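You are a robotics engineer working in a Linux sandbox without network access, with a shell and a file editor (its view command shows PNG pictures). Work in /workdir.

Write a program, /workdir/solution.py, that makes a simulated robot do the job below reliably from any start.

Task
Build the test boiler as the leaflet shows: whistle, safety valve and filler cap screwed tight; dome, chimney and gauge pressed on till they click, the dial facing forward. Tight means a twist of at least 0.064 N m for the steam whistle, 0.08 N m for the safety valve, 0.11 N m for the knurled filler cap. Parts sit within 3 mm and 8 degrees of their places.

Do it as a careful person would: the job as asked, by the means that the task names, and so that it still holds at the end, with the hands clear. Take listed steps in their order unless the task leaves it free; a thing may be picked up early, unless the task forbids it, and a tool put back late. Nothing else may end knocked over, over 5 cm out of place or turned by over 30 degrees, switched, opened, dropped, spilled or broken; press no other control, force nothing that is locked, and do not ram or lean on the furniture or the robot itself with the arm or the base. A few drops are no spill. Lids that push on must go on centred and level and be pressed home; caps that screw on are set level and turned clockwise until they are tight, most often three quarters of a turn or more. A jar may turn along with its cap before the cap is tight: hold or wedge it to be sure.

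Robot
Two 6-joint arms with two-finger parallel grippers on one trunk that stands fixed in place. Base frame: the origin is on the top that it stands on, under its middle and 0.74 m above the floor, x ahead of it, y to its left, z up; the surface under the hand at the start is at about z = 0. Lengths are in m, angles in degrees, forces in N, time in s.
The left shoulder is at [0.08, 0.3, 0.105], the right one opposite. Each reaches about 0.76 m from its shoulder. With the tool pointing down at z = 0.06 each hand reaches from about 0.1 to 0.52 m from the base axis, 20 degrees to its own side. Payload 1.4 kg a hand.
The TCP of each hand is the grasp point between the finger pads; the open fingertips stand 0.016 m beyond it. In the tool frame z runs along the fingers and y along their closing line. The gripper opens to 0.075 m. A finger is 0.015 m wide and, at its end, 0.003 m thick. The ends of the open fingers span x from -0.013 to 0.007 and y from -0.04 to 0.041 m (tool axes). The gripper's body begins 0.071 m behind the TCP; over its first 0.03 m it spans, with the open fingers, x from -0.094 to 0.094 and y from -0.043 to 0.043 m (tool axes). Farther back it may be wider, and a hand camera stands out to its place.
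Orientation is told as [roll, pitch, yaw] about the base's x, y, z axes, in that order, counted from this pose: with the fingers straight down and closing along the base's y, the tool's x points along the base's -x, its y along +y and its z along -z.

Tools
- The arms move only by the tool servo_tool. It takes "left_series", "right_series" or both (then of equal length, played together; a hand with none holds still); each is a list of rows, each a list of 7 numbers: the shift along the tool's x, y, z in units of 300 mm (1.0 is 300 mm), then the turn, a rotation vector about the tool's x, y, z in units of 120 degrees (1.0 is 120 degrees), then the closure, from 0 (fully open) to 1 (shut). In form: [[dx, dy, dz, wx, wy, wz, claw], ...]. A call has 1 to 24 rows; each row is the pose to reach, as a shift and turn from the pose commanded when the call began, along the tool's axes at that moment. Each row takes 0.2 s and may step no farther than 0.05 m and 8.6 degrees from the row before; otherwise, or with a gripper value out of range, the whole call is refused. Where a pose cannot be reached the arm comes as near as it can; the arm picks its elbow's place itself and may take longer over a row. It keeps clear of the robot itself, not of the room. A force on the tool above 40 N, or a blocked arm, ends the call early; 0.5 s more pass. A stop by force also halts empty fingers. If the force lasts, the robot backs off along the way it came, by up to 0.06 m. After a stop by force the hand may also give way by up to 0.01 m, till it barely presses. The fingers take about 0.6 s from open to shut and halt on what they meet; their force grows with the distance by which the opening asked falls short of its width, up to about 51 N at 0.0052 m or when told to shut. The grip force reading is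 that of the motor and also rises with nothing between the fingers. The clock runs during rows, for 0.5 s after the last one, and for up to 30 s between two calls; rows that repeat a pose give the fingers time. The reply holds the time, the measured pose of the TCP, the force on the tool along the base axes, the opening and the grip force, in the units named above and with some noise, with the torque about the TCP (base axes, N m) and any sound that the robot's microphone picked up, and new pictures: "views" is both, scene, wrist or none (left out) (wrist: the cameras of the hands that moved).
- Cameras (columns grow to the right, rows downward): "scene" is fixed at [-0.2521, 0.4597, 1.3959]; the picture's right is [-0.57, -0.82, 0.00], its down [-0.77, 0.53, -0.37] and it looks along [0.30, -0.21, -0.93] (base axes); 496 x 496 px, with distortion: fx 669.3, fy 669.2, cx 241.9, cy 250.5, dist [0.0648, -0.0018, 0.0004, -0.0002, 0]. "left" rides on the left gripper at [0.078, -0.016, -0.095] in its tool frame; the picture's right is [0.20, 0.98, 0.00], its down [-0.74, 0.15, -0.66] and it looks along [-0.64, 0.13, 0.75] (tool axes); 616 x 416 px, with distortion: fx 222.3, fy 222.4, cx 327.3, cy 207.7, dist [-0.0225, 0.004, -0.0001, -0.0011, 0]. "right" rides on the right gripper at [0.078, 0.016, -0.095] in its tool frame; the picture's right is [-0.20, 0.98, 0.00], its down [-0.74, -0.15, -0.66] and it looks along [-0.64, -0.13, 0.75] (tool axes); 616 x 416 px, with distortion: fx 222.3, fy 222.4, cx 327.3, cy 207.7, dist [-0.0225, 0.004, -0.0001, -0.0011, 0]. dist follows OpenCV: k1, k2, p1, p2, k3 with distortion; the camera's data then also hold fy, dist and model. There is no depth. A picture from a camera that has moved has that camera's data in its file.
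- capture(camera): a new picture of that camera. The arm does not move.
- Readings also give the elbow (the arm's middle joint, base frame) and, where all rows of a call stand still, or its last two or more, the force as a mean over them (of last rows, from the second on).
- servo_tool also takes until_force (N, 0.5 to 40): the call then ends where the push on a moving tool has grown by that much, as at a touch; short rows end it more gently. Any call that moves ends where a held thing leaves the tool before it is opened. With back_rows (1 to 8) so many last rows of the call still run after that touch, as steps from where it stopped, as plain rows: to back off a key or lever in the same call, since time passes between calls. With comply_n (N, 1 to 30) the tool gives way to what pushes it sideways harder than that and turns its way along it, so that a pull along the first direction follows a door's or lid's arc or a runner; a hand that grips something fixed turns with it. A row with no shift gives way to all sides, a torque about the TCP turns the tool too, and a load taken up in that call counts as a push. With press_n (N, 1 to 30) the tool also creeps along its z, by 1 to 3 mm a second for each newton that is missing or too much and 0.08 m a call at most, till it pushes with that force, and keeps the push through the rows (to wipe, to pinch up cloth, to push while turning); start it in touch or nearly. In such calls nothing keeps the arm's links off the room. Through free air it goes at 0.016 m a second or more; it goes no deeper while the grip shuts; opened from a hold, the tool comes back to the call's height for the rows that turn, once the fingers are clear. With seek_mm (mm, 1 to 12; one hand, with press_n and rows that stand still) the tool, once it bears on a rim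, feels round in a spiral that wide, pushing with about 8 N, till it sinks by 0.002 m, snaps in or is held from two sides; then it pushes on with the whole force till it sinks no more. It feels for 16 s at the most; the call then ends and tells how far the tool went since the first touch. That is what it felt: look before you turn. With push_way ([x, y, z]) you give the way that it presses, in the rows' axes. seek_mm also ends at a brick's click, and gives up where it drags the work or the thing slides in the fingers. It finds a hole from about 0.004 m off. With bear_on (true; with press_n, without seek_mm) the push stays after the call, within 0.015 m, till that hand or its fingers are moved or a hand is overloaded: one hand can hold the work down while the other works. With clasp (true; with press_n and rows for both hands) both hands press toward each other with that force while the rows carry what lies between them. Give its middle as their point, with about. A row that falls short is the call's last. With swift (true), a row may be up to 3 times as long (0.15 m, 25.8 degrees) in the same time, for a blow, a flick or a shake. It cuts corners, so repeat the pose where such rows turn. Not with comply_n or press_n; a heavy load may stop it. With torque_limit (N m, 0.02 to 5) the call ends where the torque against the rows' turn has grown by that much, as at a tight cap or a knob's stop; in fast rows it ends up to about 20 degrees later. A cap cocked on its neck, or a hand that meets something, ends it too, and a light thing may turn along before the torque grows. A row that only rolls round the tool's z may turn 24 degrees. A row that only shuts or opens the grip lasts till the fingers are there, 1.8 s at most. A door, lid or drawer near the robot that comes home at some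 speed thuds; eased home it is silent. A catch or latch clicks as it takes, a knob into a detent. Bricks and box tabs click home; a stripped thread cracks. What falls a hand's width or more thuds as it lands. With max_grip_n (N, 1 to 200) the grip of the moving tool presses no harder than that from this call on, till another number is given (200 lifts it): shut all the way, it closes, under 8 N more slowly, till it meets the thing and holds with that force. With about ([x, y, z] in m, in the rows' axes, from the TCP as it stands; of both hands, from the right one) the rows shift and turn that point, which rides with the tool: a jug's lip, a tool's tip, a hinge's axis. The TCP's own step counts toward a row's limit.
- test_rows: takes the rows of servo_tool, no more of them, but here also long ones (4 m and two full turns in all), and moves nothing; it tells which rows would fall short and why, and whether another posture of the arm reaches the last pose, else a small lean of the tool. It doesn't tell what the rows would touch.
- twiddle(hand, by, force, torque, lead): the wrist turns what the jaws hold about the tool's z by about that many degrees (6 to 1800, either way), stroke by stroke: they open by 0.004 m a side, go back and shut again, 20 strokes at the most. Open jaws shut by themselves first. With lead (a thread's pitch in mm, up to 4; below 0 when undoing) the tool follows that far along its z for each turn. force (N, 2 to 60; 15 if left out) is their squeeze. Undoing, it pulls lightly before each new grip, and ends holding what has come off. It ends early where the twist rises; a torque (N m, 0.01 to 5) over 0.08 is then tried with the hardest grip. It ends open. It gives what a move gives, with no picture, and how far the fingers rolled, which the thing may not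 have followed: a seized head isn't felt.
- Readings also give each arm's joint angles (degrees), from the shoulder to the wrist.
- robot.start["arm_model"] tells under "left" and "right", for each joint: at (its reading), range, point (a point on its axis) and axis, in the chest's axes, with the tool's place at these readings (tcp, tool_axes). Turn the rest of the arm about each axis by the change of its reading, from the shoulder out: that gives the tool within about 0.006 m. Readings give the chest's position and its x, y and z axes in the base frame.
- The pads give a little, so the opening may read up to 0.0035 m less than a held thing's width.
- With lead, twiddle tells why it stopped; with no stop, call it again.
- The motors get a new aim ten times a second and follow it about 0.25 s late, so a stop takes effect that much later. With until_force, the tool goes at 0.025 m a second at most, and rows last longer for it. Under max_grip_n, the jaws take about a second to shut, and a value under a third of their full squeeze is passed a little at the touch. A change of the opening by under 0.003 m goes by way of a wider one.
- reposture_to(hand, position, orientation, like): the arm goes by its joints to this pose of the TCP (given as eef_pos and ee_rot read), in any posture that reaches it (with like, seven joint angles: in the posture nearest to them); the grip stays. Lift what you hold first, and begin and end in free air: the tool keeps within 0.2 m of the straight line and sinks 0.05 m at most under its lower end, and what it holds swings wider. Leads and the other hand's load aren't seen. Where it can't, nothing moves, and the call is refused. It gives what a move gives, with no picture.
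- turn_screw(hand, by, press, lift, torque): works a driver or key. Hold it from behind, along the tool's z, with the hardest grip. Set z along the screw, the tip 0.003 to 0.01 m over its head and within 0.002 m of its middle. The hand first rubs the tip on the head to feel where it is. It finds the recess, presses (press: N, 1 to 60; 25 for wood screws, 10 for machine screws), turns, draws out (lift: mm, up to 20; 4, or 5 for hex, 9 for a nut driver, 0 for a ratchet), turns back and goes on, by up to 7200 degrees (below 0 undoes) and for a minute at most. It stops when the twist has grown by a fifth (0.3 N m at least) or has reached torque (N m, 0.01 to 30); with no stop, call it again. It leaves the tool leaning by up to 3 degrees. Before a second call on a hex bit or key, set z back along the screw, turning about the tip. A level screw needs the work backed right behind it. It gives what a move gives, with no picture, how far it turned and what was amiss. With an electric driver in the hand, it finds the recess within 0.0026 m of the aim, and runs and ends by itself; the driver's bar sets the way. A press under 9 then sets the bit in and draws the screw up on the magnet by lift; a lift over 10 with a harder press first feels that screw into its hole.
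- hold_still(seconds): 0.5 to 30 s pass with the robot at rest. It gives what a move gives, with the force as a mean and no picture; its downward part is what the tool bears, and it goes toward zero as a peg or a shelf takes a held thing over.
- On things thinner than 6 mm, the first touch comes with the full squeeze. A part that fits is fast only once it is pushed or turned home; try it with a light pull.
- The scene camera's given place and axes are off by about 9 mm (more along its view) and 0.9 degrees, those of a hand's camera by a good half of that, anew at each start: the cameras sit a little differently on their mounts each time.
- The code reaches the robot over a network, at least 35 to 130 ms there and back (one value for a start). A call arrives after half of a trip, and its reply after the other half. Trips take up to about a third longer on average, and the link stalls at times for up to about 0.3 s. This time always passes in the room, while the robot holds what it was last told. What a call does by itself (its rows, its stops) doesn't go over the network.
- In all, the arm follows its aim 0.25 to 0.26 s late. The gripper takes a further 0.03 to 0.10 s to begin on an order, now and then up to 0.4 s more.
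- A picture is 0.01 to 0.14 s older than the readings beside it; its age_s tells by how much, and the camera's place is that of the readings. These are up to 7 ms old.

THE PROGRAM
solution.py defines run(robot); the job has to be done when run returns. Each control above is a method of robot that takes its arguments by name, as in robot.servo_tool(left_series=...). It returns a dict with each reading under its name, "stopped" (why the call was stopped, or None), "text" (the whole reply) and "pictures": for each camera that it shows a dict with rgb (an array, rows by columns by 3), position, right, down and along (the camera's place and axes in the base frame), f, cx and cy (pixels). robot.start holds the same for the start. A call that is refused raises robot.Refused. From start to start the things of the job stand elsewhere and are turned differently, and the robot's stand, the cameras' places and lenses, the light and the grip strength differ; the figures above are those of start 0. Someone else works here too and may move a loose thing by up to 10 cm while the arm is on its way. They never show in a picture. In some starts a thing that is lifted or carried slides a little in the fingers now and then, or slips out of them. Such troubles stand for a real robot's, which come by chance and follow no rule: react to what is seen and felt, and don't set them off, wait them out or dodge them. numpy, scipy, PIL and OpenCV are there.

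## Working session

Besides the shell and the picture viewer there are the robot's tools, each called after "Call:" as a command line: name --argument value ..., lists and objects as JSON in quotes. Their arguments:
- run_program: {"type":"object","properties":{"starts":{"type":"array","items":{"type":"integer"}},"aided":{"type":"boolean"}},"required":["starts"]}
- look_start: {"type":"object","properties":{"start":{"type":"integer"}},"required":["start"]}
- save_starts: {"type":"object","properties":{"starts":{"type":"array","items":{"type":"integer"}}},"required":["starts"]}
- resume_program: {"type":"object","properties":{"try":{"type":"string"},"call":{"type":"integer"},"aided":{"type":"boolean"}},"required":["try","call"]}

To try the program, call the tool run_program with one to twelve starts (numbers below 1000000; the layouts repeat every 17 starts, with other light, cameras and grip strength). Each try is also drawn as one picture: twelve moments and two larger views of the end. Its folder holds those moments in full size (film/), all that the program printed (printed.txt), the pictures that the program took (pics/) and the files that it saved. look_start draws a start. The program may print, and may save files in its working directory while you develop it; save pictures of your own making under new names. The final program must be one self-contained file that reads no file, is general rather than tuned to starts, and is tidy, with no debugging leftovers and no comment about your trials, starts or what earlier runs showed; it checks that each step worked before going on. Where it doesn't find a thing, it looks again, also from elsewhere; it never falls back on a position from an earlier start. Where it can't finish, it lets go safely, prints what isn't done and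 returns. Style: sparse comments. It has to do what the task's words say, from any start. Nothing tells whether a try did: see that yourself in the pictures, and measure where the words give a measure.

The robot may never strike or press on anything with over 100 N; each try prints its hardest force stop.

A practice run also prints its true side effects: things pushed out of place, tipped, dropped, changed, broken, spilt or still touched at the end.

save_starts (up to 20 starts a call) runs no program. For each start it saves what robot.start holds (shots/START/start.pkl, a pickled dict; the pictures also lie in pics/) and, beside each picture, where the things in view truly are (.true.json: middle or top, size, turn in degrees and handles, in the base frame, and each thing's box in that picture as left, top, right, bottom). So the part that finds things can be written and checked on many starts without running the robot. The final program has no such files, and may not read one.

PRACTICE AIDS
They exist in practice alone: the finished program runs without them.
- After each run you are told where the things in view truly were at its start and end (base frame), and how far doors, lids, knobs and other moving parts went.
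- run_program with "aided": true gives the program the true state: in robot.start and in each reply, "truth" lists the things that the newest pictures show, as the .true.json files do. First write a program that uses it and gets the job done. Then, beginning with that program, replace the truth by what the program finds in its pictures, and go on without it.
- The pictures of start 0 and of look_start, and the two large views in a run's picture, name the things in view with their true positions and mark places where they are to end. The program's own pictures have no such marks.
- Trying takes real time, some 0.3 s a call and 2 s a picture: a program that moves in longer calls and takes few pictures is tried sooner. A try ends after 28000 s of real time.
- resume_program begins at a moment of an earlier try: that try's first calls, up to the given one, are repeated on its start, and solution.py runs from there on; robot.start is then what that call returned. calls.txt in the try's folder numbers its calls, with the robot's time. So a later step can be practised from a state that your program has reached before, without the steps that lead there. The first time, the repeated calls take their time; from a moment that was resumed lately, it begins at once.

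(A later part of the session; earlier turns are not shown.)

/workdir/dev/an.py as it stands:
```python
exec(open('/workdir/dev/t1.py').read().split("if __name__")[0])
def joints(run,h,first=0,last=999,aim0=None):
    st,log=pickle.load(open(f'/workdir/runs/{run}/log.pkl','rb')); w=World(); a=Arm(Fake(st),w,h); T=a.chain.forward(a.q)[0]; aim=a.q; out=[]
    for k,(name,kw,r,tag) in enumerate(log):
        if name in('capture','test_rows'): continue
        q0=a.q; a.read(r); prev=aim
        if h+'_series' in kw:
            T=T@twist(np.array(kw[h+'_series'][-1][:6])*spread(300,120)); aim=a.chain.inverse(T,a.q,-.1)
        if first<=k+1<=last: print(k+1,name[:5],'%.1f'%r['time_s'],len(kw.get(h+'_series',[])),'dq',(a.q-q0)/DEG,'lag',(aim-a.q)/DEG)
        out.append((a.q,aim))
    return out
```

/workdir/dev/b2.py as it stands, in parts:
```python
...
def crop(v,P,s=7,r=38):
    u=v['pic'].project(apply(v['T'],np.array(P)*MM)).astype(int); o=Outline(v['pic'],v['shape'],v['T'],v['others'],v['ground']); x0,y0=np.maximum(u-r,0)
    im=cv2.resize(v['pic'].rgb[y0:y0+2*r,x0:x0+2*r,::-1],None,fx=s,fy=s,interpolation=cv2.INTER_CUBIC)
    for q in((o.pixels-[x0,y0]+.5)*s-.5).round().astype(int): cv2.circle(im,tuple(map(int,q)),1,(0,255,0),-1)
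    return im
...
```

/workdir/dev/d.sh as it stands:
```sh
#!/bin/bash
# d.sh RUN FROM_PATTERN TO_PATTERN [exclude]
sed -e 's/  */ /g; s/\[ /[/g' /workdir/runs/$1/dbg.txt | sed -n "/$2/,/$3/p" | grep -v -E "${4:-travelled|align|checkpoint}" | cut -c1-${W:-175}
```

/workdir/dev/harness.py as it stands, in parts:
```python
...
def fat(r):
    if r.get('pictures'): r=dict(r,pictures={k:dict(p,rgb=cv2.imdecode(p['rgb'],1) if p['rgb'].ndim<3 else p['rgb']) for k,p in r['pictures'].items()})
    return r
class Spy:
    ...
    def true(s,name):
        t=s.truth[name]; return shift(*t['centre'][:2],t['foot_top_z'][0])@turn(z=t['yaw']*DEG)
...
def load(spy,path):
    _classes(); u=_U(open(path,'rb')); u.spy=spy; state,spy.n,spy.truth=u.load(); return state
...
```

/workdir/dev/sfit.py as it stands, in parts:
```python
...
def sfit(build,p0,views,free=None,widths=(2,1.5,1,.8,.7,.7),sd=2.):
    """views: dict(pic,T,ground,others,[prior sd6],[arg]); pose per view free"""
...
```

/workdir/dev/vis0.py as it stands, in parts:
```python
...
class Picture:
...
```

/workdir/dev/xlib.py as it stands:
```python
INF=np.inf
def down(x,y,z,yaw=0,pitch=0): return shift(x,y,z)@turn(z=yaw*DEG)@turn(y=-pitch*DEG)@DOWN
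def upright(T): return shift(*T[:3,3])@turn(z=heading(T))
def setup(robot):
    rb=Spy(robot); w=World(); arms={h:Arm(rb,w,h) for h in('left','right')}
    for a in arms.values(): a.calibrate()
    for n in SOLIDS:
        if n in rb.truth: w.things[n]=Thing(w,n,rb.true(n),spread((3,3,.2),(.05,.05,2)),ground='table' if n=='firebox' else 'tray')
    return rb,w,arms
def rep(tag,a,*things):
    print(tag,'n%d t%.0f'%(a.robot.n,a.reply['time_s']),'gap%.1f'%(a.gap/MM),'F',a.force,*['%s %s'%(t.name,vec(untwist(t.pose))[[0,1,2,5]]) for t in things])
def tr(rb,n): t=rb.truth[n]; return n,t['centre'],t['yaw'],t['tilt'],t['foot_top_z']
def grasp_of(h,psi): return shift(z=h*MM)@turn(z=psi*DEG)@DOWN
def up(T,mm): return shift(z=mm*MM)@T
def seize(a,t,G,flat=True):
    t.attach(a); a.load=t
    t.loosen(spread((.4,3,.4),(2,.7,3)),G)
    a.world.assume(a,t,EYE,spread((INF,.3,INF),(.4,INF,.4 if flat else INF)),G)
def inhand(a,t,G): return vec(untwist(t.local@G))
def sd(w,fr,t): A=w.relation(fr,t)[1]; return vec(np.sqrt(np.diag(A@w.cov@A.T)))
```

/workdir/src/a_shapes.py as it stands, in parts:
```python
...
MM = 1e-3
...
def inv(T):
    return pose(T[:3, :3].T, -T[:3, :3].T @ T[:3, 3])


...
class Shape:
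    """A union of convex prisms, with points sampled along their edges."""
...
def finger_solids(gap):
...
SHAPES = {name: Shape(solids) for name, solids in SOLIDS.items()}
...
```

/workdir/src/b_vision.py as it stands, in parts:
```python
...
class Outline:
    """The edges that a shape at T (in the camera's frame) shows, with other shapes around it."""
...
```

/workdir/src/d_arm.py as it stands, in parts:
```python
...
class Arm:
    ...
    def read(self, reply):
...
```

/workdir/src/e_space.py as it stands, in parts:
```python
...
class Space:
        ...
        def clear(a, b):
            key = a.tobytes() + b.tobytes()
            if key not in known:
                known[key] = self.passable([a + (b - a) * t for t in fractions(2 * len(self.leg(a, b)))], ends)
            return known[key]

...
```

```bash
cd /workdir; for r in 54 57 60; do echo == $r; W=150 dev/d.sh 030_start$r PLAN.dome zzz "travelled|align|checkpoint|sight|look|orient|sunk" | awk 'NR<=32 || /PLAN|TRUE|press|held/' ; done
```

```text
== 54
n426 t938 l g32.1 F[1 1 -2] PLAN dome [0. 0. 22. 0. 180. 0.] 59.99999999999999 real 1357
n440 t962 l g29.0 F[0 0 1] held [0.49 n201 s0.7] [-0.05 0.1 -2.46 -0.04 -0.05 -0.75] err[0.1 -1.7 -0. ] tilt0 swell 0.002
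n455 t996 l g29.0 F[0 0 13] dipped [0. 4.5] [-0.29 3.93 12.8 -0.07 1.26 0.28] [0.1946, 0.2142, 0.1307] 
n456 t996 l g29.0 F[0 0 13] true err[-1. 1.8 4.1] tilt2
n456 t996 l g29.0 F[0 0 13] sounded [3.06 4.45 8.2 -0.07 1.32 0.32] err[2.2 0.6 -0.5] tilt2
n465 t1020 l g29.0 F[-2 0 10] dipped [0. 4.5] [1.09 5.1 8.59 0.46 1.19 0.18] [0.1929, 0.2155, 0.1311] 
n466 t1020 l g29.0 F[-2 0 10] true err[1.7 0. -0.1] tilt2
n466 t1020 l g29.0 F[-2 0 10] sounded [1.37 5.14 8.22 0.46 1.19 0.18] err[2. -0.1 -0.5] tilt2
n475 t1045 l g29.0 F[0 0 0] dipped [0. 0.] [1.78 1.08 4.03 0.53 1.88 -0.04] [0.1912, 0.2116, 0.1272] 
n476 t1045 l g29.0 F[0 0 0] true err[2.4 1.1 -0.7] tilt3
n477 t1047 l g29.0 F[2 -1 3] press [1.89 0.98 -0.23 0.31 -0.62 0.03] [0.05 0. -0.07] 
n478 t1049 l g29.0 F[2 0 10] press [2.27 0.95 -0.93 0.31 -0.66 -0.16] [-0.13 -0.03 0.06] heard: snap
 TRUE dome [0.185, 0.205, 0.117] yaw -31.0 tilt 0 z [0.103, 0.131] | barrel [0.185, 0.205, 0.074] yaw -90.0 tilt 0 z [0.036, 0.112] |
n482 t1058 l g36.9 F[1 2 -2] PLAN chimney [-1.51 -0.4 30.86 -22.2 168.62 1.94] 90.0 real 1527
n496 t1083 l g21.0 F[2 -2 0] held [0.56 n484 s0.8] [-1.46 0.05 -3.55 0.17 -0.3 0.71] err[2.3 -1. 0.1] tilt0 swell 0.001
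n510 t1108 l g21.0 F[-2 0 14] dipped [0. 4.5] [-1.66 3.63 12.09 -0.34 2.21 -0.23] [0.1852, 0.2961, 0.1368] 
n511 t1108 l g21.0 F[-2 0 14] true err[-0.3 1.3 3.3] tilt2
n511 t1108 l g21.0 F[-2 0 14] sounded [2.72 5.47 8.18 -0.36 2.23 -0.22] err[4.1 3.2 -0.6] tilt2
n520 t1131 l g21.0 F[-2 1 8] dipped [0. 0.] [0.43 -0.23 8.26 0.01 1.66 -0.16] [0.183, 0.2906, 0.1367] 
n521 t1131 l g21.0 F[-2 1 8] true err[3.5 4.3 -0.5] tilt1
n526 t1143 l g21.0 F[-3 0 8] dipped [0. 0.] [0.58 -0.3 8.54 0.08 2.11 0.03] [0.1834, 0.2906, 0.1371] 
n527 t1143 l g21.0 F[-3 0 8] true err[3.9 4.2 -0.3] tilt2
n532 t1154 l g21.0 F[-1 1 7] dipped [0.8 0. ] [1.06 0.16 8.65 -0.02 1.82 -0.06] [0.1837, 0.291, 0.1371] 
n533 t1154 l g21.0 F[-1 1 7] true err[3.2 3.7 -0.2] tilt2
n542 t1178 l g21.0 F[-2 1 8] dipped [-0.8 0. ] [-0.15 -1.02 8.51 0.06 1.92 -0.03] [0.1827, 0.2898, 0.137] 
n543 t1178 l g21.0 F[-2 1 8] true err[3.1 4.4 -0.3] tilt2
n550 t1196 l g21.0 F[-2 1 9] dipped [0. 0.7] [0.09 0.29 8.55 0.14 1.8 -0.1 ] [0.1829, 0.2911, 0.1371] 
n551 t1196 l g21.0 F[-2 1 9] true err[3.2 3.7 -0.3] tilt2
n556 t1207 l g21.0 F[-2 1 8] dipped [0. -0.7] [0.76 -0.79 8.53 0.16 2.12 0.1 ] [0.1837, 0.2903, 0.1371] 
n557 t1207 l g21.0 F[-2 1 8] true err[3.1 3.6 -0.3] tilt2
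n566 t1231 l g21.0 F[-2 2 8] dipped [1.5 0.4] [1.91 0.17 8.52 0.08 1.9 -0.22] [0.1847, 0.2911, 0.137] 
n567 t1231 l g21.0 F[-2 2 8] true err[3.1 3.6 -0.3] tilt2
 TRUE chimney [0.185, 0.288, 0.149] yaw 2.0 tilt 2 z [0.113, 0.186] | firebox [0.185, 0.195, 0.03] yaw -90.0 tilt 0 z [0.0, 0.06] |
n626 t37 r g75.1 F[0 0 -2] PLAN gauge [3.76 -0. 39.44 -177.27 0. 31.26] 0.0 real 1960
n640 t1378 r g11.1 F[-1 1 6] held [0.51 n210 s0.6] [0.72 -0.04 -0.74 -0.01 -0.08 0.02] err[-0.1 0.1 -0.6] tilt0 swell 0.002
n668 t1433 r g11.1 F[0 3 3] press [-0.97 -0.6 -0.09 -0.08 -0.03 0.23] [0. -0.16 -0.02] heard: snap
 TRUE gauge [0.155, 0.077, 0.075] yaw -90.0 tilt 0 z [0.052, 0.097] | firebox [0.185, 0.195, 0.03] yaw -90.0 tilt 0 z [0.0, 0.06] |
== 57
n494 t1107 l g32.1 F[-2 1 -1] PLAN dome [0. 0. 22. 0. 180. 0.] 59.99999999999999 real 1524
n505 t1123 l g28.8 F[1 1 6] held [0.39 n206 s0.9] [0.43 0.13 -0.98 0.01 0.16 0.19] err[0.6 -1.5 0.1] tilt0 swell 0.000
n518 t1149 l g28.8 F[-1 1 11] dipped [0. 4.5] [0.44 4.75 11.24 0.16 1.19 0.01] [0.192, 0.2124, 0.1314] 
n519 t1149 l g28.8 F[-1 1 11] true err[1. 0.1 2.5] tilt1
n519 t1149 l g28.8 F[-1 1 11] sounded [2.69 5.28 8.21 0.16 1.2 0.02] err[3.2 -0.6 -0.5] tilt1
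n526 t1166 l g28.8 F[0 0 0] dipped [0. 0.] [1.13 0.78 3.94 0.71 2.01 0.03] [0.1887, 0.2097, 0.1275] 
n527 t1166 l g28.8 F[0 0 0] true err[1.7 0.1 -0.8] tilt2
n528 t1168 l g28.8 F[2 -2 4] press [1.42 0.83 -0.44 0.45 0. -0.25] [0.09 0. 0.05] 
n529 t1170 l g28.8 F[3 -2 4] press [1.84 0.55 -1.27 0.42 -0.31 -0.08] [0.08 0.12 -0.04] heard: snap
 TRUE dome [0.185, 0.205, 0.117] yaw -30.0 tilt 0 z [0.103, 0.131] | barrel [0.185, 0.205, 0.074] yaw -90.0 tilt 0 z [0.036, 0.112] |
n532 t1177 l g36.9 F[-2 -1 -3] PLAN chimney [-1.51 -0.4 30.86 -22.2 168.62 1.94] 90.0 real 1620
n546 t1200 l g20.9 F[0 0 0] held [0.46 n477 s0.6] [-2.71 -0.02 -0.99 0.41 -0.73 2.22] err[2.2 -1.4 0.3] tilt0 swell -0.001
n564 t1239 l g20.9 F[-2 -1 6] dipped [0. 4.5] [-0.2 1.22 4.55 -1.13 2.22 -0.2 ] [0.1848, 0.2891, 0.1311] heard: snap
n565 t1239 l g20.9 F[-2 -1 6] true err[-0.8 2.4 3.7] tilt2
n565 t1239 l g20.9 F[-2 -1 6] sounded [-4.15 -0.72 8.27 -1.12 2.21 -0.21] err[-4.8 0.5 7.4] tilt2
n576 t1265 l g20.9 F[-2 -2 5] dipped [0. 4.5] [-2.31 -0.4 8.45 -1.55 2.24 -0.19] [0.1867, 0.2906, 0.1312] heard: snapheard: popheard: snap
n577 t1265 l g20.9 F[-2 -2 5] true err[-4.9 -0.9 7.6] tilt2
n577 t1265 l g20.9 F[-2 -2 5] sounded [-2.15 -0.32 8.3 -1.55 2.24 -0.19] err[-4.7 -0.9 7.5] tilt2
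n588 t1291 l g20.9 F[-4 0 8] dipped [0. 0.] [-2.31 -1.29 8.52 -0.2 2.63 0.36] [0.1869, 0.29, 0.1315] heard: snapheard: popheard: snapheard: popheard: 
n589 t1291 l g20.9 F[-4 0 8] true err[-4.7 -0.7 7.7] tilt2
n600 t1318 l g20.9 F[-4 -2 7] dipped [0. 0.] [-1.86 -0.64 8.63 -0.34 2.61 -0.01] [0.1875, 0.2901, 0.1316] heard: snapheard: popheard: snapheard: pophe
n601 t1318 l g20.9 F[-4 -2 7] true err[-5.2 0.1 7.8] tilt3
n612 t1344 l g20.9 F[-4 -2 5] dipped [0.8 0. ] [-1.87 -0.86 8.71 -0.54 2.45 -0.18] [0.1883, 0.2906, 0.132] heard: snapheard: popheard: snapheard: poph
n613 t1344 l g20.9 F[-4 -2 5] true err[-6.3 -0. 7.9] tilt3
n622 t1367 l g20.9 F[-5 -4 5] dipped [-0.8 0. ] [-1.75 -1.29 8.81 0.04 2.48 0.22] [0.1892, 0.2904, 0.1324] heard: snapheard: popheard: snapheard: poph
n623 t1367 l g20.9 F[-5 -4 5] true err[-6.2 0.2 8. ] tilt3
n632 t1391 l g20.9 F[-4 -5 6] dipped [0. 0.7] [-2.06 -0.78 8.78 -0.37 2.01 0.32] [0.1891, 0.2911, 0.1323] heard: snapheard: popheard: snapheard: pophe
n633 t1391 l g20.9 F[-4 -5 6] true err[-5.8 -0.1 8. ] tilt3
n642 t1415 l g20.9 F[-3 -2 7] dipped [0. -0.7] [-1.72 -0.64 8.35 -0.15 2.21 0.1 ] [0.1904, 0.2912, 0.1322] heard: snapheard: popheard: snapheard: poph
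n643 t1415 l g20.9 F[-3 -2 7] true err[-7.3 -0. 7.5] tilt4
n653 t1439 l g20.9 F[-5 -3 8] dipped [1.5 0.4] [-0.27 -0.21 8.76 -0.4 2.64 0.11] [0.1918, 0.2917, 0.1324] heard: snapheard: popheard: snapheard: pophe
n654 t1439 l g20.9 F[-5 -3 8] true err[-6.6 -0.5 7.9] tilt4
 TRUE chimney [0.197, 0.294, 0.141] yaw 2.0 tilt 5 z [0.103, 0.178] | firebox [0.187, 0.197, 0.03] yaw -91.0 tilt 0 z [0.0, 0.06] |
n730 t37 r g74.9 F[0 1 -1] PLAN gauge [3.76 -0. 39.44 -177.27 0. 31.26] 0.0 real 2414
n747 t1638 r g11.0 F[0 -1 -1] held [0.49 n207 s0.8] [0.15 -0.15 -1.1 0.02 -0.39 -0.03] err[-1.7 -0.2 -0.7] tilt0 swell 0.003
n812 t1778 r g11.0 F[0 1 1] press [-1.15 -0.06 2.27 0.07 0.38 0.1 ] [-0.05 -0.03 -0.06] 
n813 t1779 r g11.0 F[-1 0 4] press [-0.99 1.18 0.87 0.24 0.38 -0.15] [-0.06 0.05 0.01] 
n814 t1781 r g11.0 F[0 0 6] press [-1.18 -1.48 -0.15 0.02 0.37 0.31] [-0.05 -0.08 -0.04] heard: snap
 TRUE gauge [0.156, 0.08, 0.075] yaw -90.0 tilt 0 z [0.052, 0.097] | firebox [0.187, 0.197, 0.03] yaw -91.0 tilt 0 z [0.0, 0.06] |
== 60
n417 t906 l g31.4 F[0 1 -1] PLAN dome [0. 0. 22. 0. 180. 0.] 14.999999999999998 real 1249
n428 t921 l g28.8 F[1 1 5] held [0.39 n186 s0.6] [-0.09 0.12 0.15 0.02 0.26 -0.12] err[-0.3 0.2 -0. ] tilt0 swell 0.006
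n441 t949 l g28.8 F[-1 0 11] dipped [0. 4.5] [-0.03 4.1 10.39 -1.09 1.76 -0.2 ] [0.1858, 0.1945, 0.13] 
n442 t949 l g28.8 F[-1 0 11] true err[0.3 1.1 1.7] tilt2
n442 t949 l g28.8 F[-1 0 11] sounded [1.66 4.37 8.1 -1.09 1.76 -0.2 ] err[1. -0.4 -0.6] tilt2
n451 t973 l g28.8 F[-1 2 -1] dipped [0. 0.] [-0.14 -0. 1.69 -1.65 2.44 0.17] [0.1806, 0.1942, 0.1238] 
n452 t973 l g28.8 F[-1 2 -1] true err[0.5 0.1 -0. ] tilt3
n453 t976 l g28.8 F[2 0 3] press [-0.02 0.1 0.78 -0.06 -0.11 0.2 ] [-0.02 0.06 -0.05] 
n454 t978 l g28.8 F[2 -3 5] press [0.12 0.22 -0.58 0.24 -0.31 0.2 ] [0.17 -0.05 -0.02] heard: snap
 TRUE dome [0.185, 0.205, 0.117] yaw -75.0 tilt 0 z [0.103, 0.131] | barrel [0.185, 0.205, 0.074] yaw -90.0 tilt 0 z [0.036, 0.112] |
n457 t983 l g36.9 F[-3 0 -2] PLAN chimney [0. 0. 31. 23.49 -178.46 -0. ] 90.0 real 1379
n471 t1008 l g20.8 F[0 0 0] held [0.50 n451 s0.8] [-3.19 0.01 -4.79 0.01 -0.93 0.12] err[0.8 0.3 0.1] tilt0 swell 0.003
n487 t1043 l g20.8 F[1 1 15] dipped [0. 4.5] [-1.5 3.9 11.97 -0.24 2.62 -0.09] [0.184, 0.2929, 0.1351] 
n488 t1043 l g20.8 F[1 1 15] true err[-0.9 1.5 3.1] tilt3
n488 t1043 l g20.8 F[1 1 15] sounded [1.43 5.29 8.19 -0.25 2.64 -0.08] err[2.1 2.9 -0.6] tilt3
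n497 t1067 l g20.8 F[-1 0 9] dipped [0. 0.] [-0.67 -0.13 8.7 -0.05 2.91 0.3 ] [0.1815, 0.2864, 0.1358] 
n498 t1067 l g20.8 F[-1 0 9] true err[2.2 3.4 -0.1] tilt3
n503 t1078 l g20.8 F[0 0 8] dipped [0. 0.] [0.21 -0.52 8.78 -0.04 3.31 0.32] [0.1824, 0.2864, 0.1358] 
n504 t1078 l g20.8 F[0 0 8] true err[2.3 3. -0.1] tilt4
n511 t1095 l g20.8 F[0 0 9] dipped [0.8 0. ] [0.38 0.26 8.82 -0.16 2.7 -0.15] [0.1825, 0.2873, 0.1358] 
n512 t1095 l g20.8 F[0 0 9] true err[2.1 2.9 -0. ] tilt3
n521 t1119 l g20.8 F[-1 1 9] dipped [-0.8 0. ] [-1.5 -0.31 8.67 -0.09 2.57 0.01] [0.1804, 0.2863, 0.1358] 
n522 t1119 l g20.8 F[-1 1 9] true err[2.1 2.2 -0.2] tilt3
n529 t1136 l g20.8 F[-1 0 7] dipped [0. 0.7] [-0.14 0.53 9.09 -0.16 3.2 -0.04] [0.1821, 0.2875, 0.136] 
n530 t1136 l g20.8 F[-1 0 7] true err[2.9 3.1 0.2] tilt3
n537 t1153 l g20.8 F[-1 -1 10] dipped [0. -0.7] [-0.02 -0.67 8.92 -0.03 3. 0.04] [0.1823, 0.2861, 0.1359] 
n538 t1153 l g20.8 F[-1 -1 10] true err[2.9 2.8 0.1] tilt3
n545 t1170 l g20.8 F[-1 -1 0] dipped [1.5 0.4] [2.19 1.36 2.57 0.11 3.44 -0.24] [0.1844, 0.2882, 0.1293] 
n546 t1170 l g20.8 F[-1 -1 0] true err[2.3 2.8 0.7] tilt4
n547 t1174 l g20.8 F[3 2 5] press [2.32 1.34 0.35 0.38 -0.46 -0.22] [0.02 0.17 -0.03] heard: snap
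 TRUE chimney [0.185, 0.291, 0.139] yaw 0.0 tilt 0 z [0.103, 0.175] | barrel [0.185, 0.205, 0.074] yaw -90.0 tilt 0 z [0.036, 0.112] |
n552 t36 r g75.1 F[-1 2 -2] PLAN gauge [3.76 -0. 39.44 -177.27 0. 31.26] 0.0 real 1652
n565 t1206 r g11.2 F[-1 0 6] held [0.51 n211 s0.6] [0.28 0. -0.66 -0.14 -0.7 0.03] err[0.4 -0.2 -0.7] tilt0 swell -0.000
 TRUE gauge [0.155, 0.075, 0.086] yaw -90.0 tilt 1 z [0.064, 0.109] | firebox [0.185, 0.195, 0.03] yaw -90.0 tilt 0 z [0.0, 0.06] |
```

```bash
cd /workdir; for r in 54 60; do echo == $r; W=210 dev/d.sh 030_start$r PLAN.chimney zzz "travelled|align|checkpoint|orient|sunk" | head -16 ; done; W=210 dev/d.sh 030_start54 PLAN.dome zzz "travelled|align|checkpoint|orient|sunk" | head -14
```

```text
== 54
n482 t1058 l g36.9 F[1 2 -2] PLAN chimney [-1.51 -0.4 30.86 -22.2 168.62 1.94] 90.0 real 1527
n487 t1067 l g40.1 F[-2 5 -2] sight [0.72 n388 s0.7 g-0.00] [15.42 -3.52 85.47 0.71 0.75 0.44] err[-0.5 -0.7 -0.1] tilt0
n489 t1072 l g40.1 F[0 0 1] sight [0.64 n507 s1.1 g0.01] [-1.76 -0.25 11.3 0.22 -1.13 0.25] err[-0.6 -1.1 -0.1] tilt0
n491 t1074 l g40.1 F[1 0 2] sight [0.63 n533 s0.7 g0.41 JOLT] [0.71 0.07 0.28 0.84 0.1 4.17] err[1.6 -0.1 -0.1] tilt0
n494 t1081 l g40.1 F[1 -3 0] sight [0.63 n528 s3.5 g0.05] [-1.35 -0.62 -3.36 -0.03 -0.37 0.31] err[2.1 -1. -0. ] tilt0
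n496 t1083 l g21.0 F[2 -2 0] held [0.56 n484 s0.8] [-1.46 0.05 -3.55 0.17 -0.3 0.71] err[2.3 -1. 0.1] tilt0 swell 0.001
n502 t1091 l g21.0 F[1 0 2] look [0.63 n443 s1.2] [0.31 n879 s3.3] [0.57 n484 s0.4 g0.00] off [7.87 5.94 30.36 -1.06 -0.23 -0.7 ] err[-2.3 2.1 3.6] tilt1 hand [-1.47 0.05 -3.55 0.17 -0.3 0.7 ]
n504 t1094 l g21.0 F[2 1 1] look [0.69 n550 s1.3] [0.28 n929 s1.7] [0.48 n484 s0.3 g0.00] off [-0.52 2.7 24.06 -0.42 -0.04 0.4 ] err[-2.5 1.5 4.3] tilt0 hand [-1.47 0.05 -3.55 0.17 -0.3 0.7 ]
n506 t1097 l g21.0 F[1 1 1] look [0.65 n575 s1.1] [0.29 n914 s1.7] [0.47 n483 s0.7 g0.01] off [0.62 -0.31 14.6 -0.28 -0.53 0.14] err[-1.7 2.4 3.8] tilt0 hand [-1.48 0.05 -3.54 0.17 -0.3 0.7 ]
n509 t1105 l g21.0 F[0 1 0] look [0.61 n590 s1.1] [0.34 n908 s1.9] [0.43 n484 s0.7 g0.06] off [-2.96 4.15 13.1 -0.31 -1.71 -0.26] err[-2. 1.8 4.3] tilt1 hand [-1.48 0.05 -3.54 0.17 -0.3 0.7 ]
n510 t1108 l g21.0 F[-2 0 14] dipped [0. 4.5] [-1.66 3.63 12.09 -0.34 2.21 -0.23] [0.1852, 0.2961, 0.1368] 
n511 t1108 l g21.0 F[-2 0 14] true err[-0.3 1.3 3.3] tilt2
n511 t1108 l g21.0 F[-2 0 14] sounded [2.72 5.47 8.18 -0.36 2.23 -0.22] err[4.1 3.2 -0.6] tilt2
n515 t1116 l g21.0 F[1 0 -1] look [0.62 n612 s0.6] [0.36 n922 s1.9] [0.48 n483 s0.8 g-0.00] off [-0. 0.99 10.64 -0.28 -1.53 0.19] err[2. 3.7 0.8] tilt1 hand [-5.7 0.7 0.83 0.17 -0.28 0.69]
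n517 t1122 l g21.0 F[0 0 -1] look [0.58 n635 s1.5] [0.35 n918 s1.1] [0.48 n483 s0.8 g0.02] off [-1.05 -0.22 10.02 -0.3 -1.05 -0.01] err[2.3 4.5 0.2] tilt1 hand [-5.7 0.7 0.83 0.17 -0.28 0.69]
n519 t1128 l g21.0 F[1 1 0] look [0.60 n626 s0.3] [0.35 n933 s1.9] [0.48 n483 s0.9 g0.01] off [-0.51 -0.37 11.49 -0.24 -1.42 -0.11] err[2.6 4.3 0.7] tilt1 hand [-5.72 0.7 0.85 0.17 -0.28 0.69]
== 60
n457 t983 l g36.9 F[-3 0 -2] PLAN chimney [0. 0. 31. 23.49 -178.46 -0. ] 90.0 real 1379
n462 t991 l g39.6 F[-1 4 -2] sight [0.58 n383 s1.0 g0.00] [17.8 -1.65 85.67 0.36 9.96 -0.09] err[0.2 0.2 -0.1] tilt0
n464 t997 l g39.6 F[0 -1 1] sight [0.49 n480 s2.5 g0.01] [2.22 5.84 21.87 0.37 0.89 -0.19] err[0.6 0.2 -0.1] tilt0
n466 t999 l g39.6 F[2 -4 0] sight [0.49 n524 s1.5 g0.00] [-1.71 0.16 -3.88 0.05 -0.58 0.37] err[0.6 0.2 -0.1] tilt0
n469 t1006 l g39.6 F[1 0 0] sight [0.48 n528 s2.5 g0.02] [-3.21 0.21 -4.61 -0.21 -0.94 0.08] err[0.7 0.2 -0. ] tilt0
n471 t1008 l g20.8 F[0 0 0] held [0.50 n451 s0.8] [-3.19 0.01 -4.79 0.01 -0.93 0.12] err[0.8 0.3 0.1] tilt0 swell 0.003
n477 t1019 l g20.8 F[2 0 2] look [0.50 n661 s2.4] [0.32 n958 s2.5] [0.45 n453 s0.7 g0.01] off [2.64 3.83 30.67 1.01 -5.87 0.12] err[-1. 0.7 3.7] tilt6 hand [-3.19 0.01 -4.8 0.01 -0.93 0.09]
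n479 t1023 l g20.8 F[2 0 1] look [0.54 n684 s1.0] [0.28 n984 s2.2] [0.45 n451 s0.8 g0.01] off [2.93 0.95 19.99 -1.91 -3.82 0.31] err[-1.5 1.6 4.1] tilt4 hand [-3.18 0.01 -4.81 0.01 -0.93 0.07]
n481 t1026 l g20.8 F[-1 1 -2] look [0.53 n714 s1.3] [0.29 n1012 s2.0] [0.36 n451 s0.8 g0.00] off [2.12 -2.56 13.95 -1.03 -0.06 0.73] err[-0.9 1.6 4.2] tilt1 hand [-3.17 0.01 -4.81 0.01 -0.92 0.07]
n484 t1034 l g20.8 F[-1 0 -1] look [0.55 n685 s2.4] [0.32 n1019 s1.4] [0.34 n453 s0.8 g0.03] off [-3.15 3.35 13.02 0.1 -2.93 -0.27] err[-1. 1.8 4.2] tilt3 hand [-3.15 0.01 -4.83 0.01 -0.92 0.05]
n486 t1040 l g20.8 F[0 0 -1] look [0.52 n783 s0.9] [0.31 n1014 s0.8] [0.33 n453 s0.8 g0.03] off [-2.26 4.04 13.54 0.14 -3.14 -0.24] err[-1.2 1.5 4.7] tilt3 hand [-3.15 0.01 -4.83 0.01 -0.92 0.04]
n487 t1043 l g20.8 F[1 1 15] dipped [0. 4.5] [-1.5 3.9 11.97 -0.24 2.62 -0.09] [0.184, 0.2929, 0.1351] 
n488 t1043 l g20.8 F[1 1 15] true err[-0.9 1.5 3.1] tilt3
n488 t1043 l g20.8 F[1 1 15] sounded [1.43 5.29 8.19 -0.25 2.64 -0.08] err[2.1 2.9 -0.6] tilt3
n492 t1051 l g20.8 F[0 1 -1] look [0.49 n830 s1.9] [0.31 n1013 s2.5] [0.37 n453 s1.0 g-0.01] off [0.76 2.13 10.34 0.07 -1.61 0.42] err[1.8 2.6 0.5] tilt1 hand [-6.68 0.63 -1.27 0.01 -0.91 0.03]
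n494 t1058 l g20.8 F[1 0 -1] look [0.50 n768 s2.9] [0.34 n1004 s1.1] [0.37 n454 s1.3 g0.04] off [-0.91 0.27 11.54 0.05 -1.77 -0.22] err[2. 2.7 0.7] tilt2 hand [-6.75 0.65 -1.2 0.01 -0.91 0.02]
n426 t938 l g32.1 F[1 1 -2] PLAN dome [0. 0. 22. 0. 180. 0.] 59.99999999999999 real 1357
n431 t947 l g47.3 F[-3 4 0] sight [0.53 n187 s0.8 g-0.00] [0.34 7.72 60.05 -0.28 0.66 -0.86] err[1.7 -1.1 -0. ] tilt0
n433 t950 l g47.3 F[0 0 2] sight [0.46 n217 s1.0 g0.14 JOLT] [1.02 -3.13 18.01 0.01 0.47 0.3 ] err[-1.2 -2.1 -0.1] tilt0
n435 t953 l g47.3 F[-1 0 1] sight [0.53 n223 s2.0 g0.03] [-1.34 -2.76 0.71 0.09 0.06 0.34] err[-0.7 -1.8 -0.1] tilt0
n438 t960 l g47.3 F[0 0 0] sight [0.47 n217 s1.9 g0.04] [-0.13 -1.82 -2.45 0.07 -0.33 -0.36] err[-0.6 -1.8 -0.1] tilt0
n440 t962 l g29.0 F[0 0 1] held [0.49 n201 s0.7] [-0.05 0.1 -2.46 -0.04 -0.05 -0.75] err[0.1 -1.7 -0. ] tilt0 swell 0.002
n445 t971 l g29.0 F[1 -1 1] look [0.62 n983 s1.1] [0.33 n1257 s3.3] [0.49 n202 s0.8 g0.04] off [1.68 -0.27 52.56 -3.33 -10.37 -0.25] err[-1.5 1.3 2.6] tilt11 hand [-0.07 0.11 -2.44 -0.04 -0.05 -0.75]
n447 t975 l g29.0 F[2 0 1] look [0.66 n1094 s1.4] [0.33 n1217 s3.0] [0.46 n200 s1.2 g0.06] off [-1.77 -1.82 25.5 -0.88 -3. 0.32] err[-1. 1.3 2.8] tilt3 hand [-0.06 0.1 -2.46 -0.04 -0.04 -0.74]
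n449 t978 l g29.0 F[1 -2 0] look [0.66 n1085 s2.0] [0.34 n1187 s1.7] [0.50 n208 s1.0 g0.08 JOLT] off [-2.19 -1.64 17.57 -0.56 -1.31 0.48] err[-1.9 2.4 4.9] tilt0 hand [1.44 -0. -4.66 -0.13 -1.02 -0.81]
n452 t986 l g29.0 F[0 0 -1] look [0.65 n1096 s2.3] [0.33 n1194 s1.6] [0.50 n208 s0.4 g0.01] off [-1.38 2.44 13.16 -0.46 -1.66 -0.05] err[-2.3 1.5 4.5] tilt1 hand [1.44 -0. -4.65 -0.13 -1.02 -0.81]
n454 t992 l g29.0 F[-1 0 0] look [0.64 n1099 s1.6] [0.34 n1210 s1.4] [0.50 n208 s0.4 g0.01] off [-1.16 4.18 13.1 -0.35 -1.59 0.16] err[-1.2 1.9 4.4] tilt1 hand [1.44 -0. -4.65 -0.13 -1.02 -0.81]
n455 t996 l g29.0 F[0 0 13] dipped [0. 4.5] [-0.29 3.93 12.8 -0.07 1.26 0.28] [0.1946, 0.2142, 0.1307] 
n456 t996 l g29.0 F[0 0 13] true err[-1. 1.8 4.1] tilt2
n456 t996 l g29.0 F[0 0 13] sounded [3.06 4.45 8.2 -0.07 1.32 0.32] err[2.2 0.6 -0.5] tilt2
```

```bash
cd /workdir; cat dev/ck.py dev/sfit.py dev/mont.py; ls runs/030_start54/pics | wc -l; ls runs/030_start54/film
```

```text
# replays a log from a checkpoint: for job,step,arm,n in go(run,name): (arm.picture is the picture of call n)
exec(open('/workdir/dev/sfit.py').read())
def go(run,name,last=9999):
    st,log=pickle.load(open(f'/workdir/runs/{run}/log.pkl','rb')); rb=Spy(Fake(st)); job,step=load(rb,f'/workdir/runs/{run}/{name}.ck')
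    for k in range(rb.n,min(last,len(log))):
        call,kw,r,tag=log[k]; rb.note(r); rb.n=k+1
        if call=='capture':
            a=[a for a in job.arms if a.name==kw['camera']][0]; a.picture=Picture(fat(r)['pictures'][a.name]); a.picture.hidden[305:]=True
            a.extras=[(a.fingers(),inv(a.camera.local))]; yield job,step,a,k+1
        elif call=='servo_tool':
            a=job.arms[0 if 'left_series' in kw else 1]; q=a.q; a.read(r); a.slack=np.clip(a.slack+(a.q-q)/BACKLASH,-1,1)
exec(open('/workdir/dev/an.py').read())
class P(dict):
    __getattr__=dict.__getitem__
def sfit(build,p0,views,free=None,widths=(2,1.5,1,.8,.7,.7),sd=2.):
    """views: dict(pic,T,ground,others,[prior sd6],[arg]); pose per view free"""
    p=dict(p0); free=list(p0 if free is None else free); nf=len(free)
    for width in widths:
        terms=[]; cache={}
        for v in views:
            a=v.get('arg',())
            if a not in cache:
                m=Shape(build(P(p),*a)); cache[a]=m,[(Shape(build(P({**p,k:p[k]+1e-3}),*a),m.counts).points-m.points)/1e-3 for k in free]
            m,dX=cache[a]; v['shape']=m; v.setdefault('T0',v['T'])
            o=Outline(v['pic'],m,v['T'],v.get('others',()),v['ground']); at,w=o.peaks(int(2*width+2))
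            Js=np.stack([((v['pic'].project(apply(v['T'],o.points+d[o.index]*1e-2))-o.pixels)*o.across).sum(1)/1e-2 for d in dX],1)
            terms.append((at,w,np.c_[Js,np.einsum('nij,ni->nj',o.flow(),o.across)]))
        N=nf+6*len(views); x=np.zeros(N)
        pw=np.concatenate([[1/sd**2]*nf]+[1/v.get('prior',spread(10,3))**2 for v in views]); x0=np.concatenate([[p[k]-p0[k] for k in free]]+[between(v['T0'],v['T']) for v in views])
        for it in range(5):
            H=np.diag(pw); b=-pw*x0
            for j,(at,w,J) in enumerate(terms):
                ix=np.r_[:nf,nf+6*j:nf+6*j+6]; r,hit=pull(at,w,J@x[ix],width); k=hit/(hit+.15)*.3/min(width,2)**2
                H[np.ix_(ix,ix)]+=J.T@(J*k[:,None]); b[ix]+=J.T@(k*r); views[j]['score']=hit.mean()
            x=np.linalg.solve(H,b)
        for j,k in enumerate(free): p[k]+=x[j]
        for j,v in enumerate(views): v['T']=v['T']@twist(x[nf+6*j:nf+6*j+6])
    err=np.sqrt(np.diag(np.linalg.inv(H))[:nf])
    print(', '.join('%s=%.2f'%(k,p[k])+('(%.1f)'%e if e>.25 else '') for k,e in zip(free,err))); print('scores',np.array([v['score'] for v in views]))
    return p
def draw(v,s=4,pad=10,gamma=.7,dots=True):
    pic=v['pic']; o=Outline(pic,v['shape'],v['T'],v.get('others',()),v['ground'])
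    im=cv2.resize((255*(pic.rgb[...,::-1]/255.)**gamma).astype(np.uint8),None,fx=s,fy=s,interpolation=cv2.INTER_CUBIC)
    if dots:
        for p in ((o.pixels[::2]+.5)*s-.5).round().astype(int): im[p[1]:p[1]+2,p[0]:p[0]+2]=(0,255,0)
    lo=np.maximum(o.pixels.min(0)-pad,0).astype(int)*s; hi=(o.pixels.max(0)+pad).astype(int)*s
    return im[lo[1]:hi[1],lo[0]:hi[0]]
def replay(run,fn,state=None):
    """feeds a log's readings and pictures to a fresh filter; fn(arm,k,tag,world,truth) at each picture"""
    st,log=pickle.load(open(f'/workdir/runs/{run}/log.pkl','rb')); rb,w,arms=state or setup(Fake(st))
    for k,(name,kw,r,tag) in enumerate(log):
        rb.note(r)
        if name=='capture':
            a=arms[kw['camera']]; a.picture=Picture(r['pictures'][a.name]); a.picture.hidden[305:]=True; fn(a,k+1,tag,w,rb)
        elif 'left_ee_rot' in r:
            for a in arms.values():
                q=a.q; a.read(r); a.slack=np.clip(a.slack+(a.q-q)/BACKLASH,-1,1)
    return w,arms
exec(open('/workdir/dev/xlib.py').read())
import cv2,numpy as np
def mont(ims,cols,out,scale=1,labels=None):
    ims=[cv2.resize(i,None,fx=scale,fy=scale,interpolation=cv2.INTER_CUBIC if scale>1 else cv2.INTER_AREA) if scale!=1 else i.copy() for i in ims]
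    H=max(i.shape[0] for i in ims); W=max(i.shape[1] for i in ims); rows=-(-len(ims)//cols)
    M=np.zeros((H*rows,W*cols,3),np.uint8)
    for k,i in enumerate(ims):
        y,x=k//cols*H,k%cols*W; M[y:y+i.shape[0],x:x+i.shape[1]]=i
        cv2.putText(M,str(labels[k] if labels else k),(x+3,y+14),0,.5,(255,255,0),1)
    cv2.imwrite(out,M)
def zoom(rgb,x0,x1,y0,y1,s=3,gamma=1.,grid=20):
    im=(255*(rgb[y0:y1,x0:x1,::-1]/255.)**gamma).astype(np.uint8)
    im=cv2.resize(im,None,fx=s,fy=s,interpolation=cv2.INTER_CUBIC)
    if grid:
      for x in range(-(-x0//grid)*grid,x1,grid):
        cv2.putText(im,str(x),(int((x-x0+.5)*s)-10,im.shape[0]-3),0,.35,(0,255,255))
        for y in range(-(-y0//grid)*grid,y1,grid): cv2.circle(im,(int((x-x0+.5)*s),int((y-y0+.5)*s)),1,(0,255,0),-1)
      for y in range(-(-y0//grid)*grid,y1,grid): cv2.putText(im,str(y),(0,int((y-y0+.5)*s)+4),0,.35,(0,255,255))
    return im
340
00_0s.png
01_53s.png
02_94s.png
03_152s.png
04_249s.png
05_348s.png
06_540s.png
07_702s.png
08_868s.png
09_1072s.png
10_1256s.png
11_1444s.png
```

```bash
cd /workdir; cat dev/t1.py dev/an.py dev/xlib.py | head -60; python3 - <<'E'
import json
for t in json.load(open('/workdir/shots/0/pics/000_scene.true.json'))['things']: print({k:v for k,v in t.items() if k not in('box',)})
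E
```

```text
import sys; exec(''.join(open(f).read() for f in sorted(__import__('glob').glob('/workdir/src/[a-z]_*.py')))+open('/workdir/dev/harness.py').read())
sys.path.insert(0,'/workdir/dev'); from mont import *
class Fake:
    Refused=Exception
    def __init__(s,st): s.start=st
if __name__=='__main__':
  _,fp=pickle.load(open('/workdir/dev/fing_fit.pkl','rb'))
  for i in range(0,12):
    rb=Fake(pickle.load(open(f'/workdir/shots/{i}/start.pkl','rb'))); w=World()
    for h in('left','right'):
        t=time.time(); a=Arm(rb,w,h); f=a.calibrate(); print(i,h,fs([f]),vec(between(a.camera.local,inv(fp[i,h]['T']))),vec(np.sqrt(np.diag(w.cov)[a.camera.slot])),round(time.time()-t,2))
exec(open('/workdir/dev/t1.py').read().split("if __name__")[0])
def joints(run,h,first=0,last=999,aim0=None):
    st,log=pickle.load(open(f'/workdir/runs/{run}/log.pkl','rb')); w=World(); a=Arm(Fake(st),w,h); T=a.chain.forward(a.q)[0]; aim=a.q; out=[]
    for k,(name,kw,r,tag) in enumerate(log):
        if name in('capture','test_rows'): continue
        q0=a.q; a.read(r); prev=aim
        if h+'_series' in kw:
            T=T@twist(np.array(kw[h+'_series'][-1][:6])*spread(300,120)); aim=a.chain.inverse(T,a.q,-.1)
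        if first<=k+1<=last: print(k+1,name[:5],'%.1f'%r['time_s'],len(kw.get(h+'_series',[])),'dq',(a.q-q0)/DEG,'lag',(aim-a.q)/DEG)
        out.append((a.q,aim))
    return out
INF=np.inf
def down(x,y,z,yaw=0,pitch=0): return shift(x,y,z)@turn(z=yaw*DEG)@turn(y=-pitch*DEG)@DOWN
def upright(T): return shift(*T[:3,3])@turn(z=heading(T))
def setup(robot):
    rb=Spy(robot); w=World(); arms={h:Arm(rb,w,h) for h in('left','right')}
    for a in arms.values(): a.calibrate()
    for n in SOLIDS:
        if n in rb.truth: w.things[n]=Thing(w,n,rb.true(n),spread((3,3,.2),(.05,.05,2)),ground='table' if n=='firebox' else 'tray')
    return rb,w,arms
def rep(tag,a,*things):
    print(tag,'n%d t%.0f'%(a.robot.n,a.reply['time_s']),'gap%.1f'%(a.gap/MM),'F',a.force,*['%s %s'%(t.name,vec(untwist(t.pose))[[0,1,2,5]]) for t in things])
def tr(rb,n): t=rb.truth[n]; return n,t['centre'],t['yaw'],t['tilt'],t['foot_top_z']
def grasp_of(h,psi): return shift(z=h*MM)@turn(z=psi*DEG)@DOWN
def up(T,mm): return shift(z=mm*MM)@T
def seize(a,t,G,flat=True):
    t.attach(a); a.load=t
    t.loosen(spread((.4,3,.4),(2,.7,3)),G)
    a.world.assume(a,t,EYE,spread((INF,.3,INF),(.4,INF,.4 if flat else INF)),G)
def inhand(a,t,G): return vec(untwist(t.local@G))
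def sd(w,fr,t): A=w.relation(fr,t)[1]; return vec(np.sqrt(np.diag(A@w.cov@A.T)))
{'name': 'ceramic burner', 'centre': [0.133, 0.445, 0.012], 'size': [0.054, 0.03, 0.016], 'yaw': -90.0, 'tilt': 0, 'foot_top_z': [0.004, 0.02]}
{'name': 'copper boiler barrel', 'centre': [0.207, 0.495, 0.042], 'size': [0.21, 0.057, 0.076], 'yaw': -90.0, 'tilt': 0, 'foot_top_z': [0.004, 0.08]}
{'name': 'steam whistle', 'centre': [0.141, -0.021, 0.024], 'size': [0.014, 0.016, 0.039], 'yaw': -95.0, 'tilt': 0, 'foot_top_z': [0.004, 0.043]}
{'name': 'safety valve', 'centre': [0.136, -0.087, 0.02], 'size': [0.016, 0.018, 0.032], 'yaw': -95.0, 'tilt': 0, 'foot_top_z': [0.004, 0.036]}
{'name': 'knurled filler cap', 'centre': [0.131, -0.153, 0.014], 'size': [0.022, 0.022, 0.019], 'yaw': -95.0, 'tilt': 0, 'foot_top_z': [0.004, 0.023]}
{'name': 'brass steam dome', 'centre': [0.217, -0.027, 0.018], 'size': [0.03, 0.03, 0.028], 'yaw': -95.0, 'tilt': 0, 'foot_top_z': [0.004, 0.032]}
{'name': 'black chimney', 'centre': [0.211, -0.093, 0.04], 'size': [0.028, 0.028, 0.072], 'yaw': -95.0, 'tilt': 0, 'foot_top_z': [0.004, 0.076]}
{'name': 'pressure gauge', 'centre': [0.206, -0.159, 0.027], 'size': [0.032, 0.018, 0.045], 'yaw': -95.0, 'tilt': 0, 'foot_top_z': [0.004, 0.049]}
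{'name': 'boiler leaflet', 'centre': [0.427, 0.205, 0.133], 'size': [0.42, 0.193, 0.265], 'yaw': -90.0, 'tilt': 0, 'foot_top_z': [0.0, 0.265]}
{'name': 'boiler firebox', 'centre': [0.185, 0.195, 0.03], 'size': [0.27, 0.104, 0.06], 'yaw': -90.0, 'tilt': 0, 'foot_top_z': [0.0, 0.06]}
{'name': 'shallow cream tray', 'centre': [0.175, 0.495, 0.007], 'size': [0.27, 0.17, 0.013], 'yaw': -90.0, 'tilt': 0, 'foot_top_z': [0.0, 0.013]}
{'name': 'shallow white tray', 'centre': [0.174, -0.09, 0.007], 'size': [0.22, 0.17, 0.013], 'yaw': -95.0, 'tilt': 0, 'foot_top_z': [0.0, 0.013]}
{'name': 'yellow duster', 'centre': [0.562, 0.524, 0.019], 'corners': [[0.485, 0.549, 0.007], [0.496, 0.428, 0.013], [0.647, 0.46, 0.019], [0.603, 0.625, 0.015]], 'top_z': 0.056, 'own_corners': [[0.654, 0.587, 0.015], [0.647, 0.48, 0.003], [0.454, 0.465, 0.005], [0.603, 0.625, 0.015]], 'lies_open': 0.3}
{'name': 'blue sock', 'centre': [0.4, 0.669, 0.003], 'corners': [[0.223, 0.717, 0.006], [0.233, 0.66, 0.005], [0.594, 0.684, 0.003], [0.557, 0.75, 0.006]], 'top_z': 0.01, 'own_corners': [[0.219, 0.713, 0.006], [0.394, 0.585, 0.002], [0.594, 0.684, 0.003], [0.557, 0.75, 0.006]], 'lies_open': 1.0, 'neck': [0.372, 0.681, 0.002]}
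```

```bash
cd /workdir; cat > dev/sv.py <<'E'
# seen viewer: pictures of a run with the filter's poses as recorded in seen.pkl
exec(open('/workdir/dev/sfit.py').read())
_L={}
def runlog(run):
    if run not in _L:
        _L.clear(); st,log=pickle.load(open(f'/workdir/runs/{run}/log.pkl','rb')); S={}
        for s in pickle.load(open(f'/workdir/runs/{run}/seen.pkl','rb')): S.setdefault(s['n'],[]).append(s)
        _L[run]=st,log,S
    return _L[run]
def picture(run,n):
    st,log,S=runlog(run); k,kw,r,tag=log[n-1]; p=Picture(fat(r)['pictures'][kw['camera']]); p.hidden[305:]=kw['camera']!='scene'; return p
def show(run,n,s=3,crop=(0,616,0,310),dots=True,gamma=.7):
    st,log,S=runlog(run); pic=picture(run,n)
    im=cv2.resize((255*(pic.rgb[...,::-1]/255.)**gamma).astype(np.uint8),None,fx=s,fy=s,interpolation=cv2.INTER_CUBIC)
    if dots and n in S:
        v=S[n][-1]; items=[(SHAPES[k],T) for k,T in v['poses'].items()]+[(Shape(finger_solids(v['gap']/MM)),inv(v['local']))]
        fit={w['name']:w['T'] for w in S[n]}
        for k,(name,(m,T)) in enumerate(zip(list(v['poses'])+['f'],items)):
            o=Outline(pic,m,fit.get(name,T),items[:k]+items[k+1:])
            for p in ((o.pixels[::2]+.5)*s-.5).round().astype(int): im[p[1]:p[1]+1+(s>3),p[0]:p[0]+1+(s>3)]=(0,255,0)
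    return im[crop[2]*s:crop[3]*s,crop[0]*s:crop[1]*s]
E
cat > /tmp/a.py <<'E'
exec(open('/workdir/dev/sv.py').read())
cv2.imwrite('/workdir/v/a.png',np.vstack([show('030_start54',509,3,(40,616,0,280),d) for d in (0,1)]))
E
python3 /tmp/a.py
```

```text
(no output)
```

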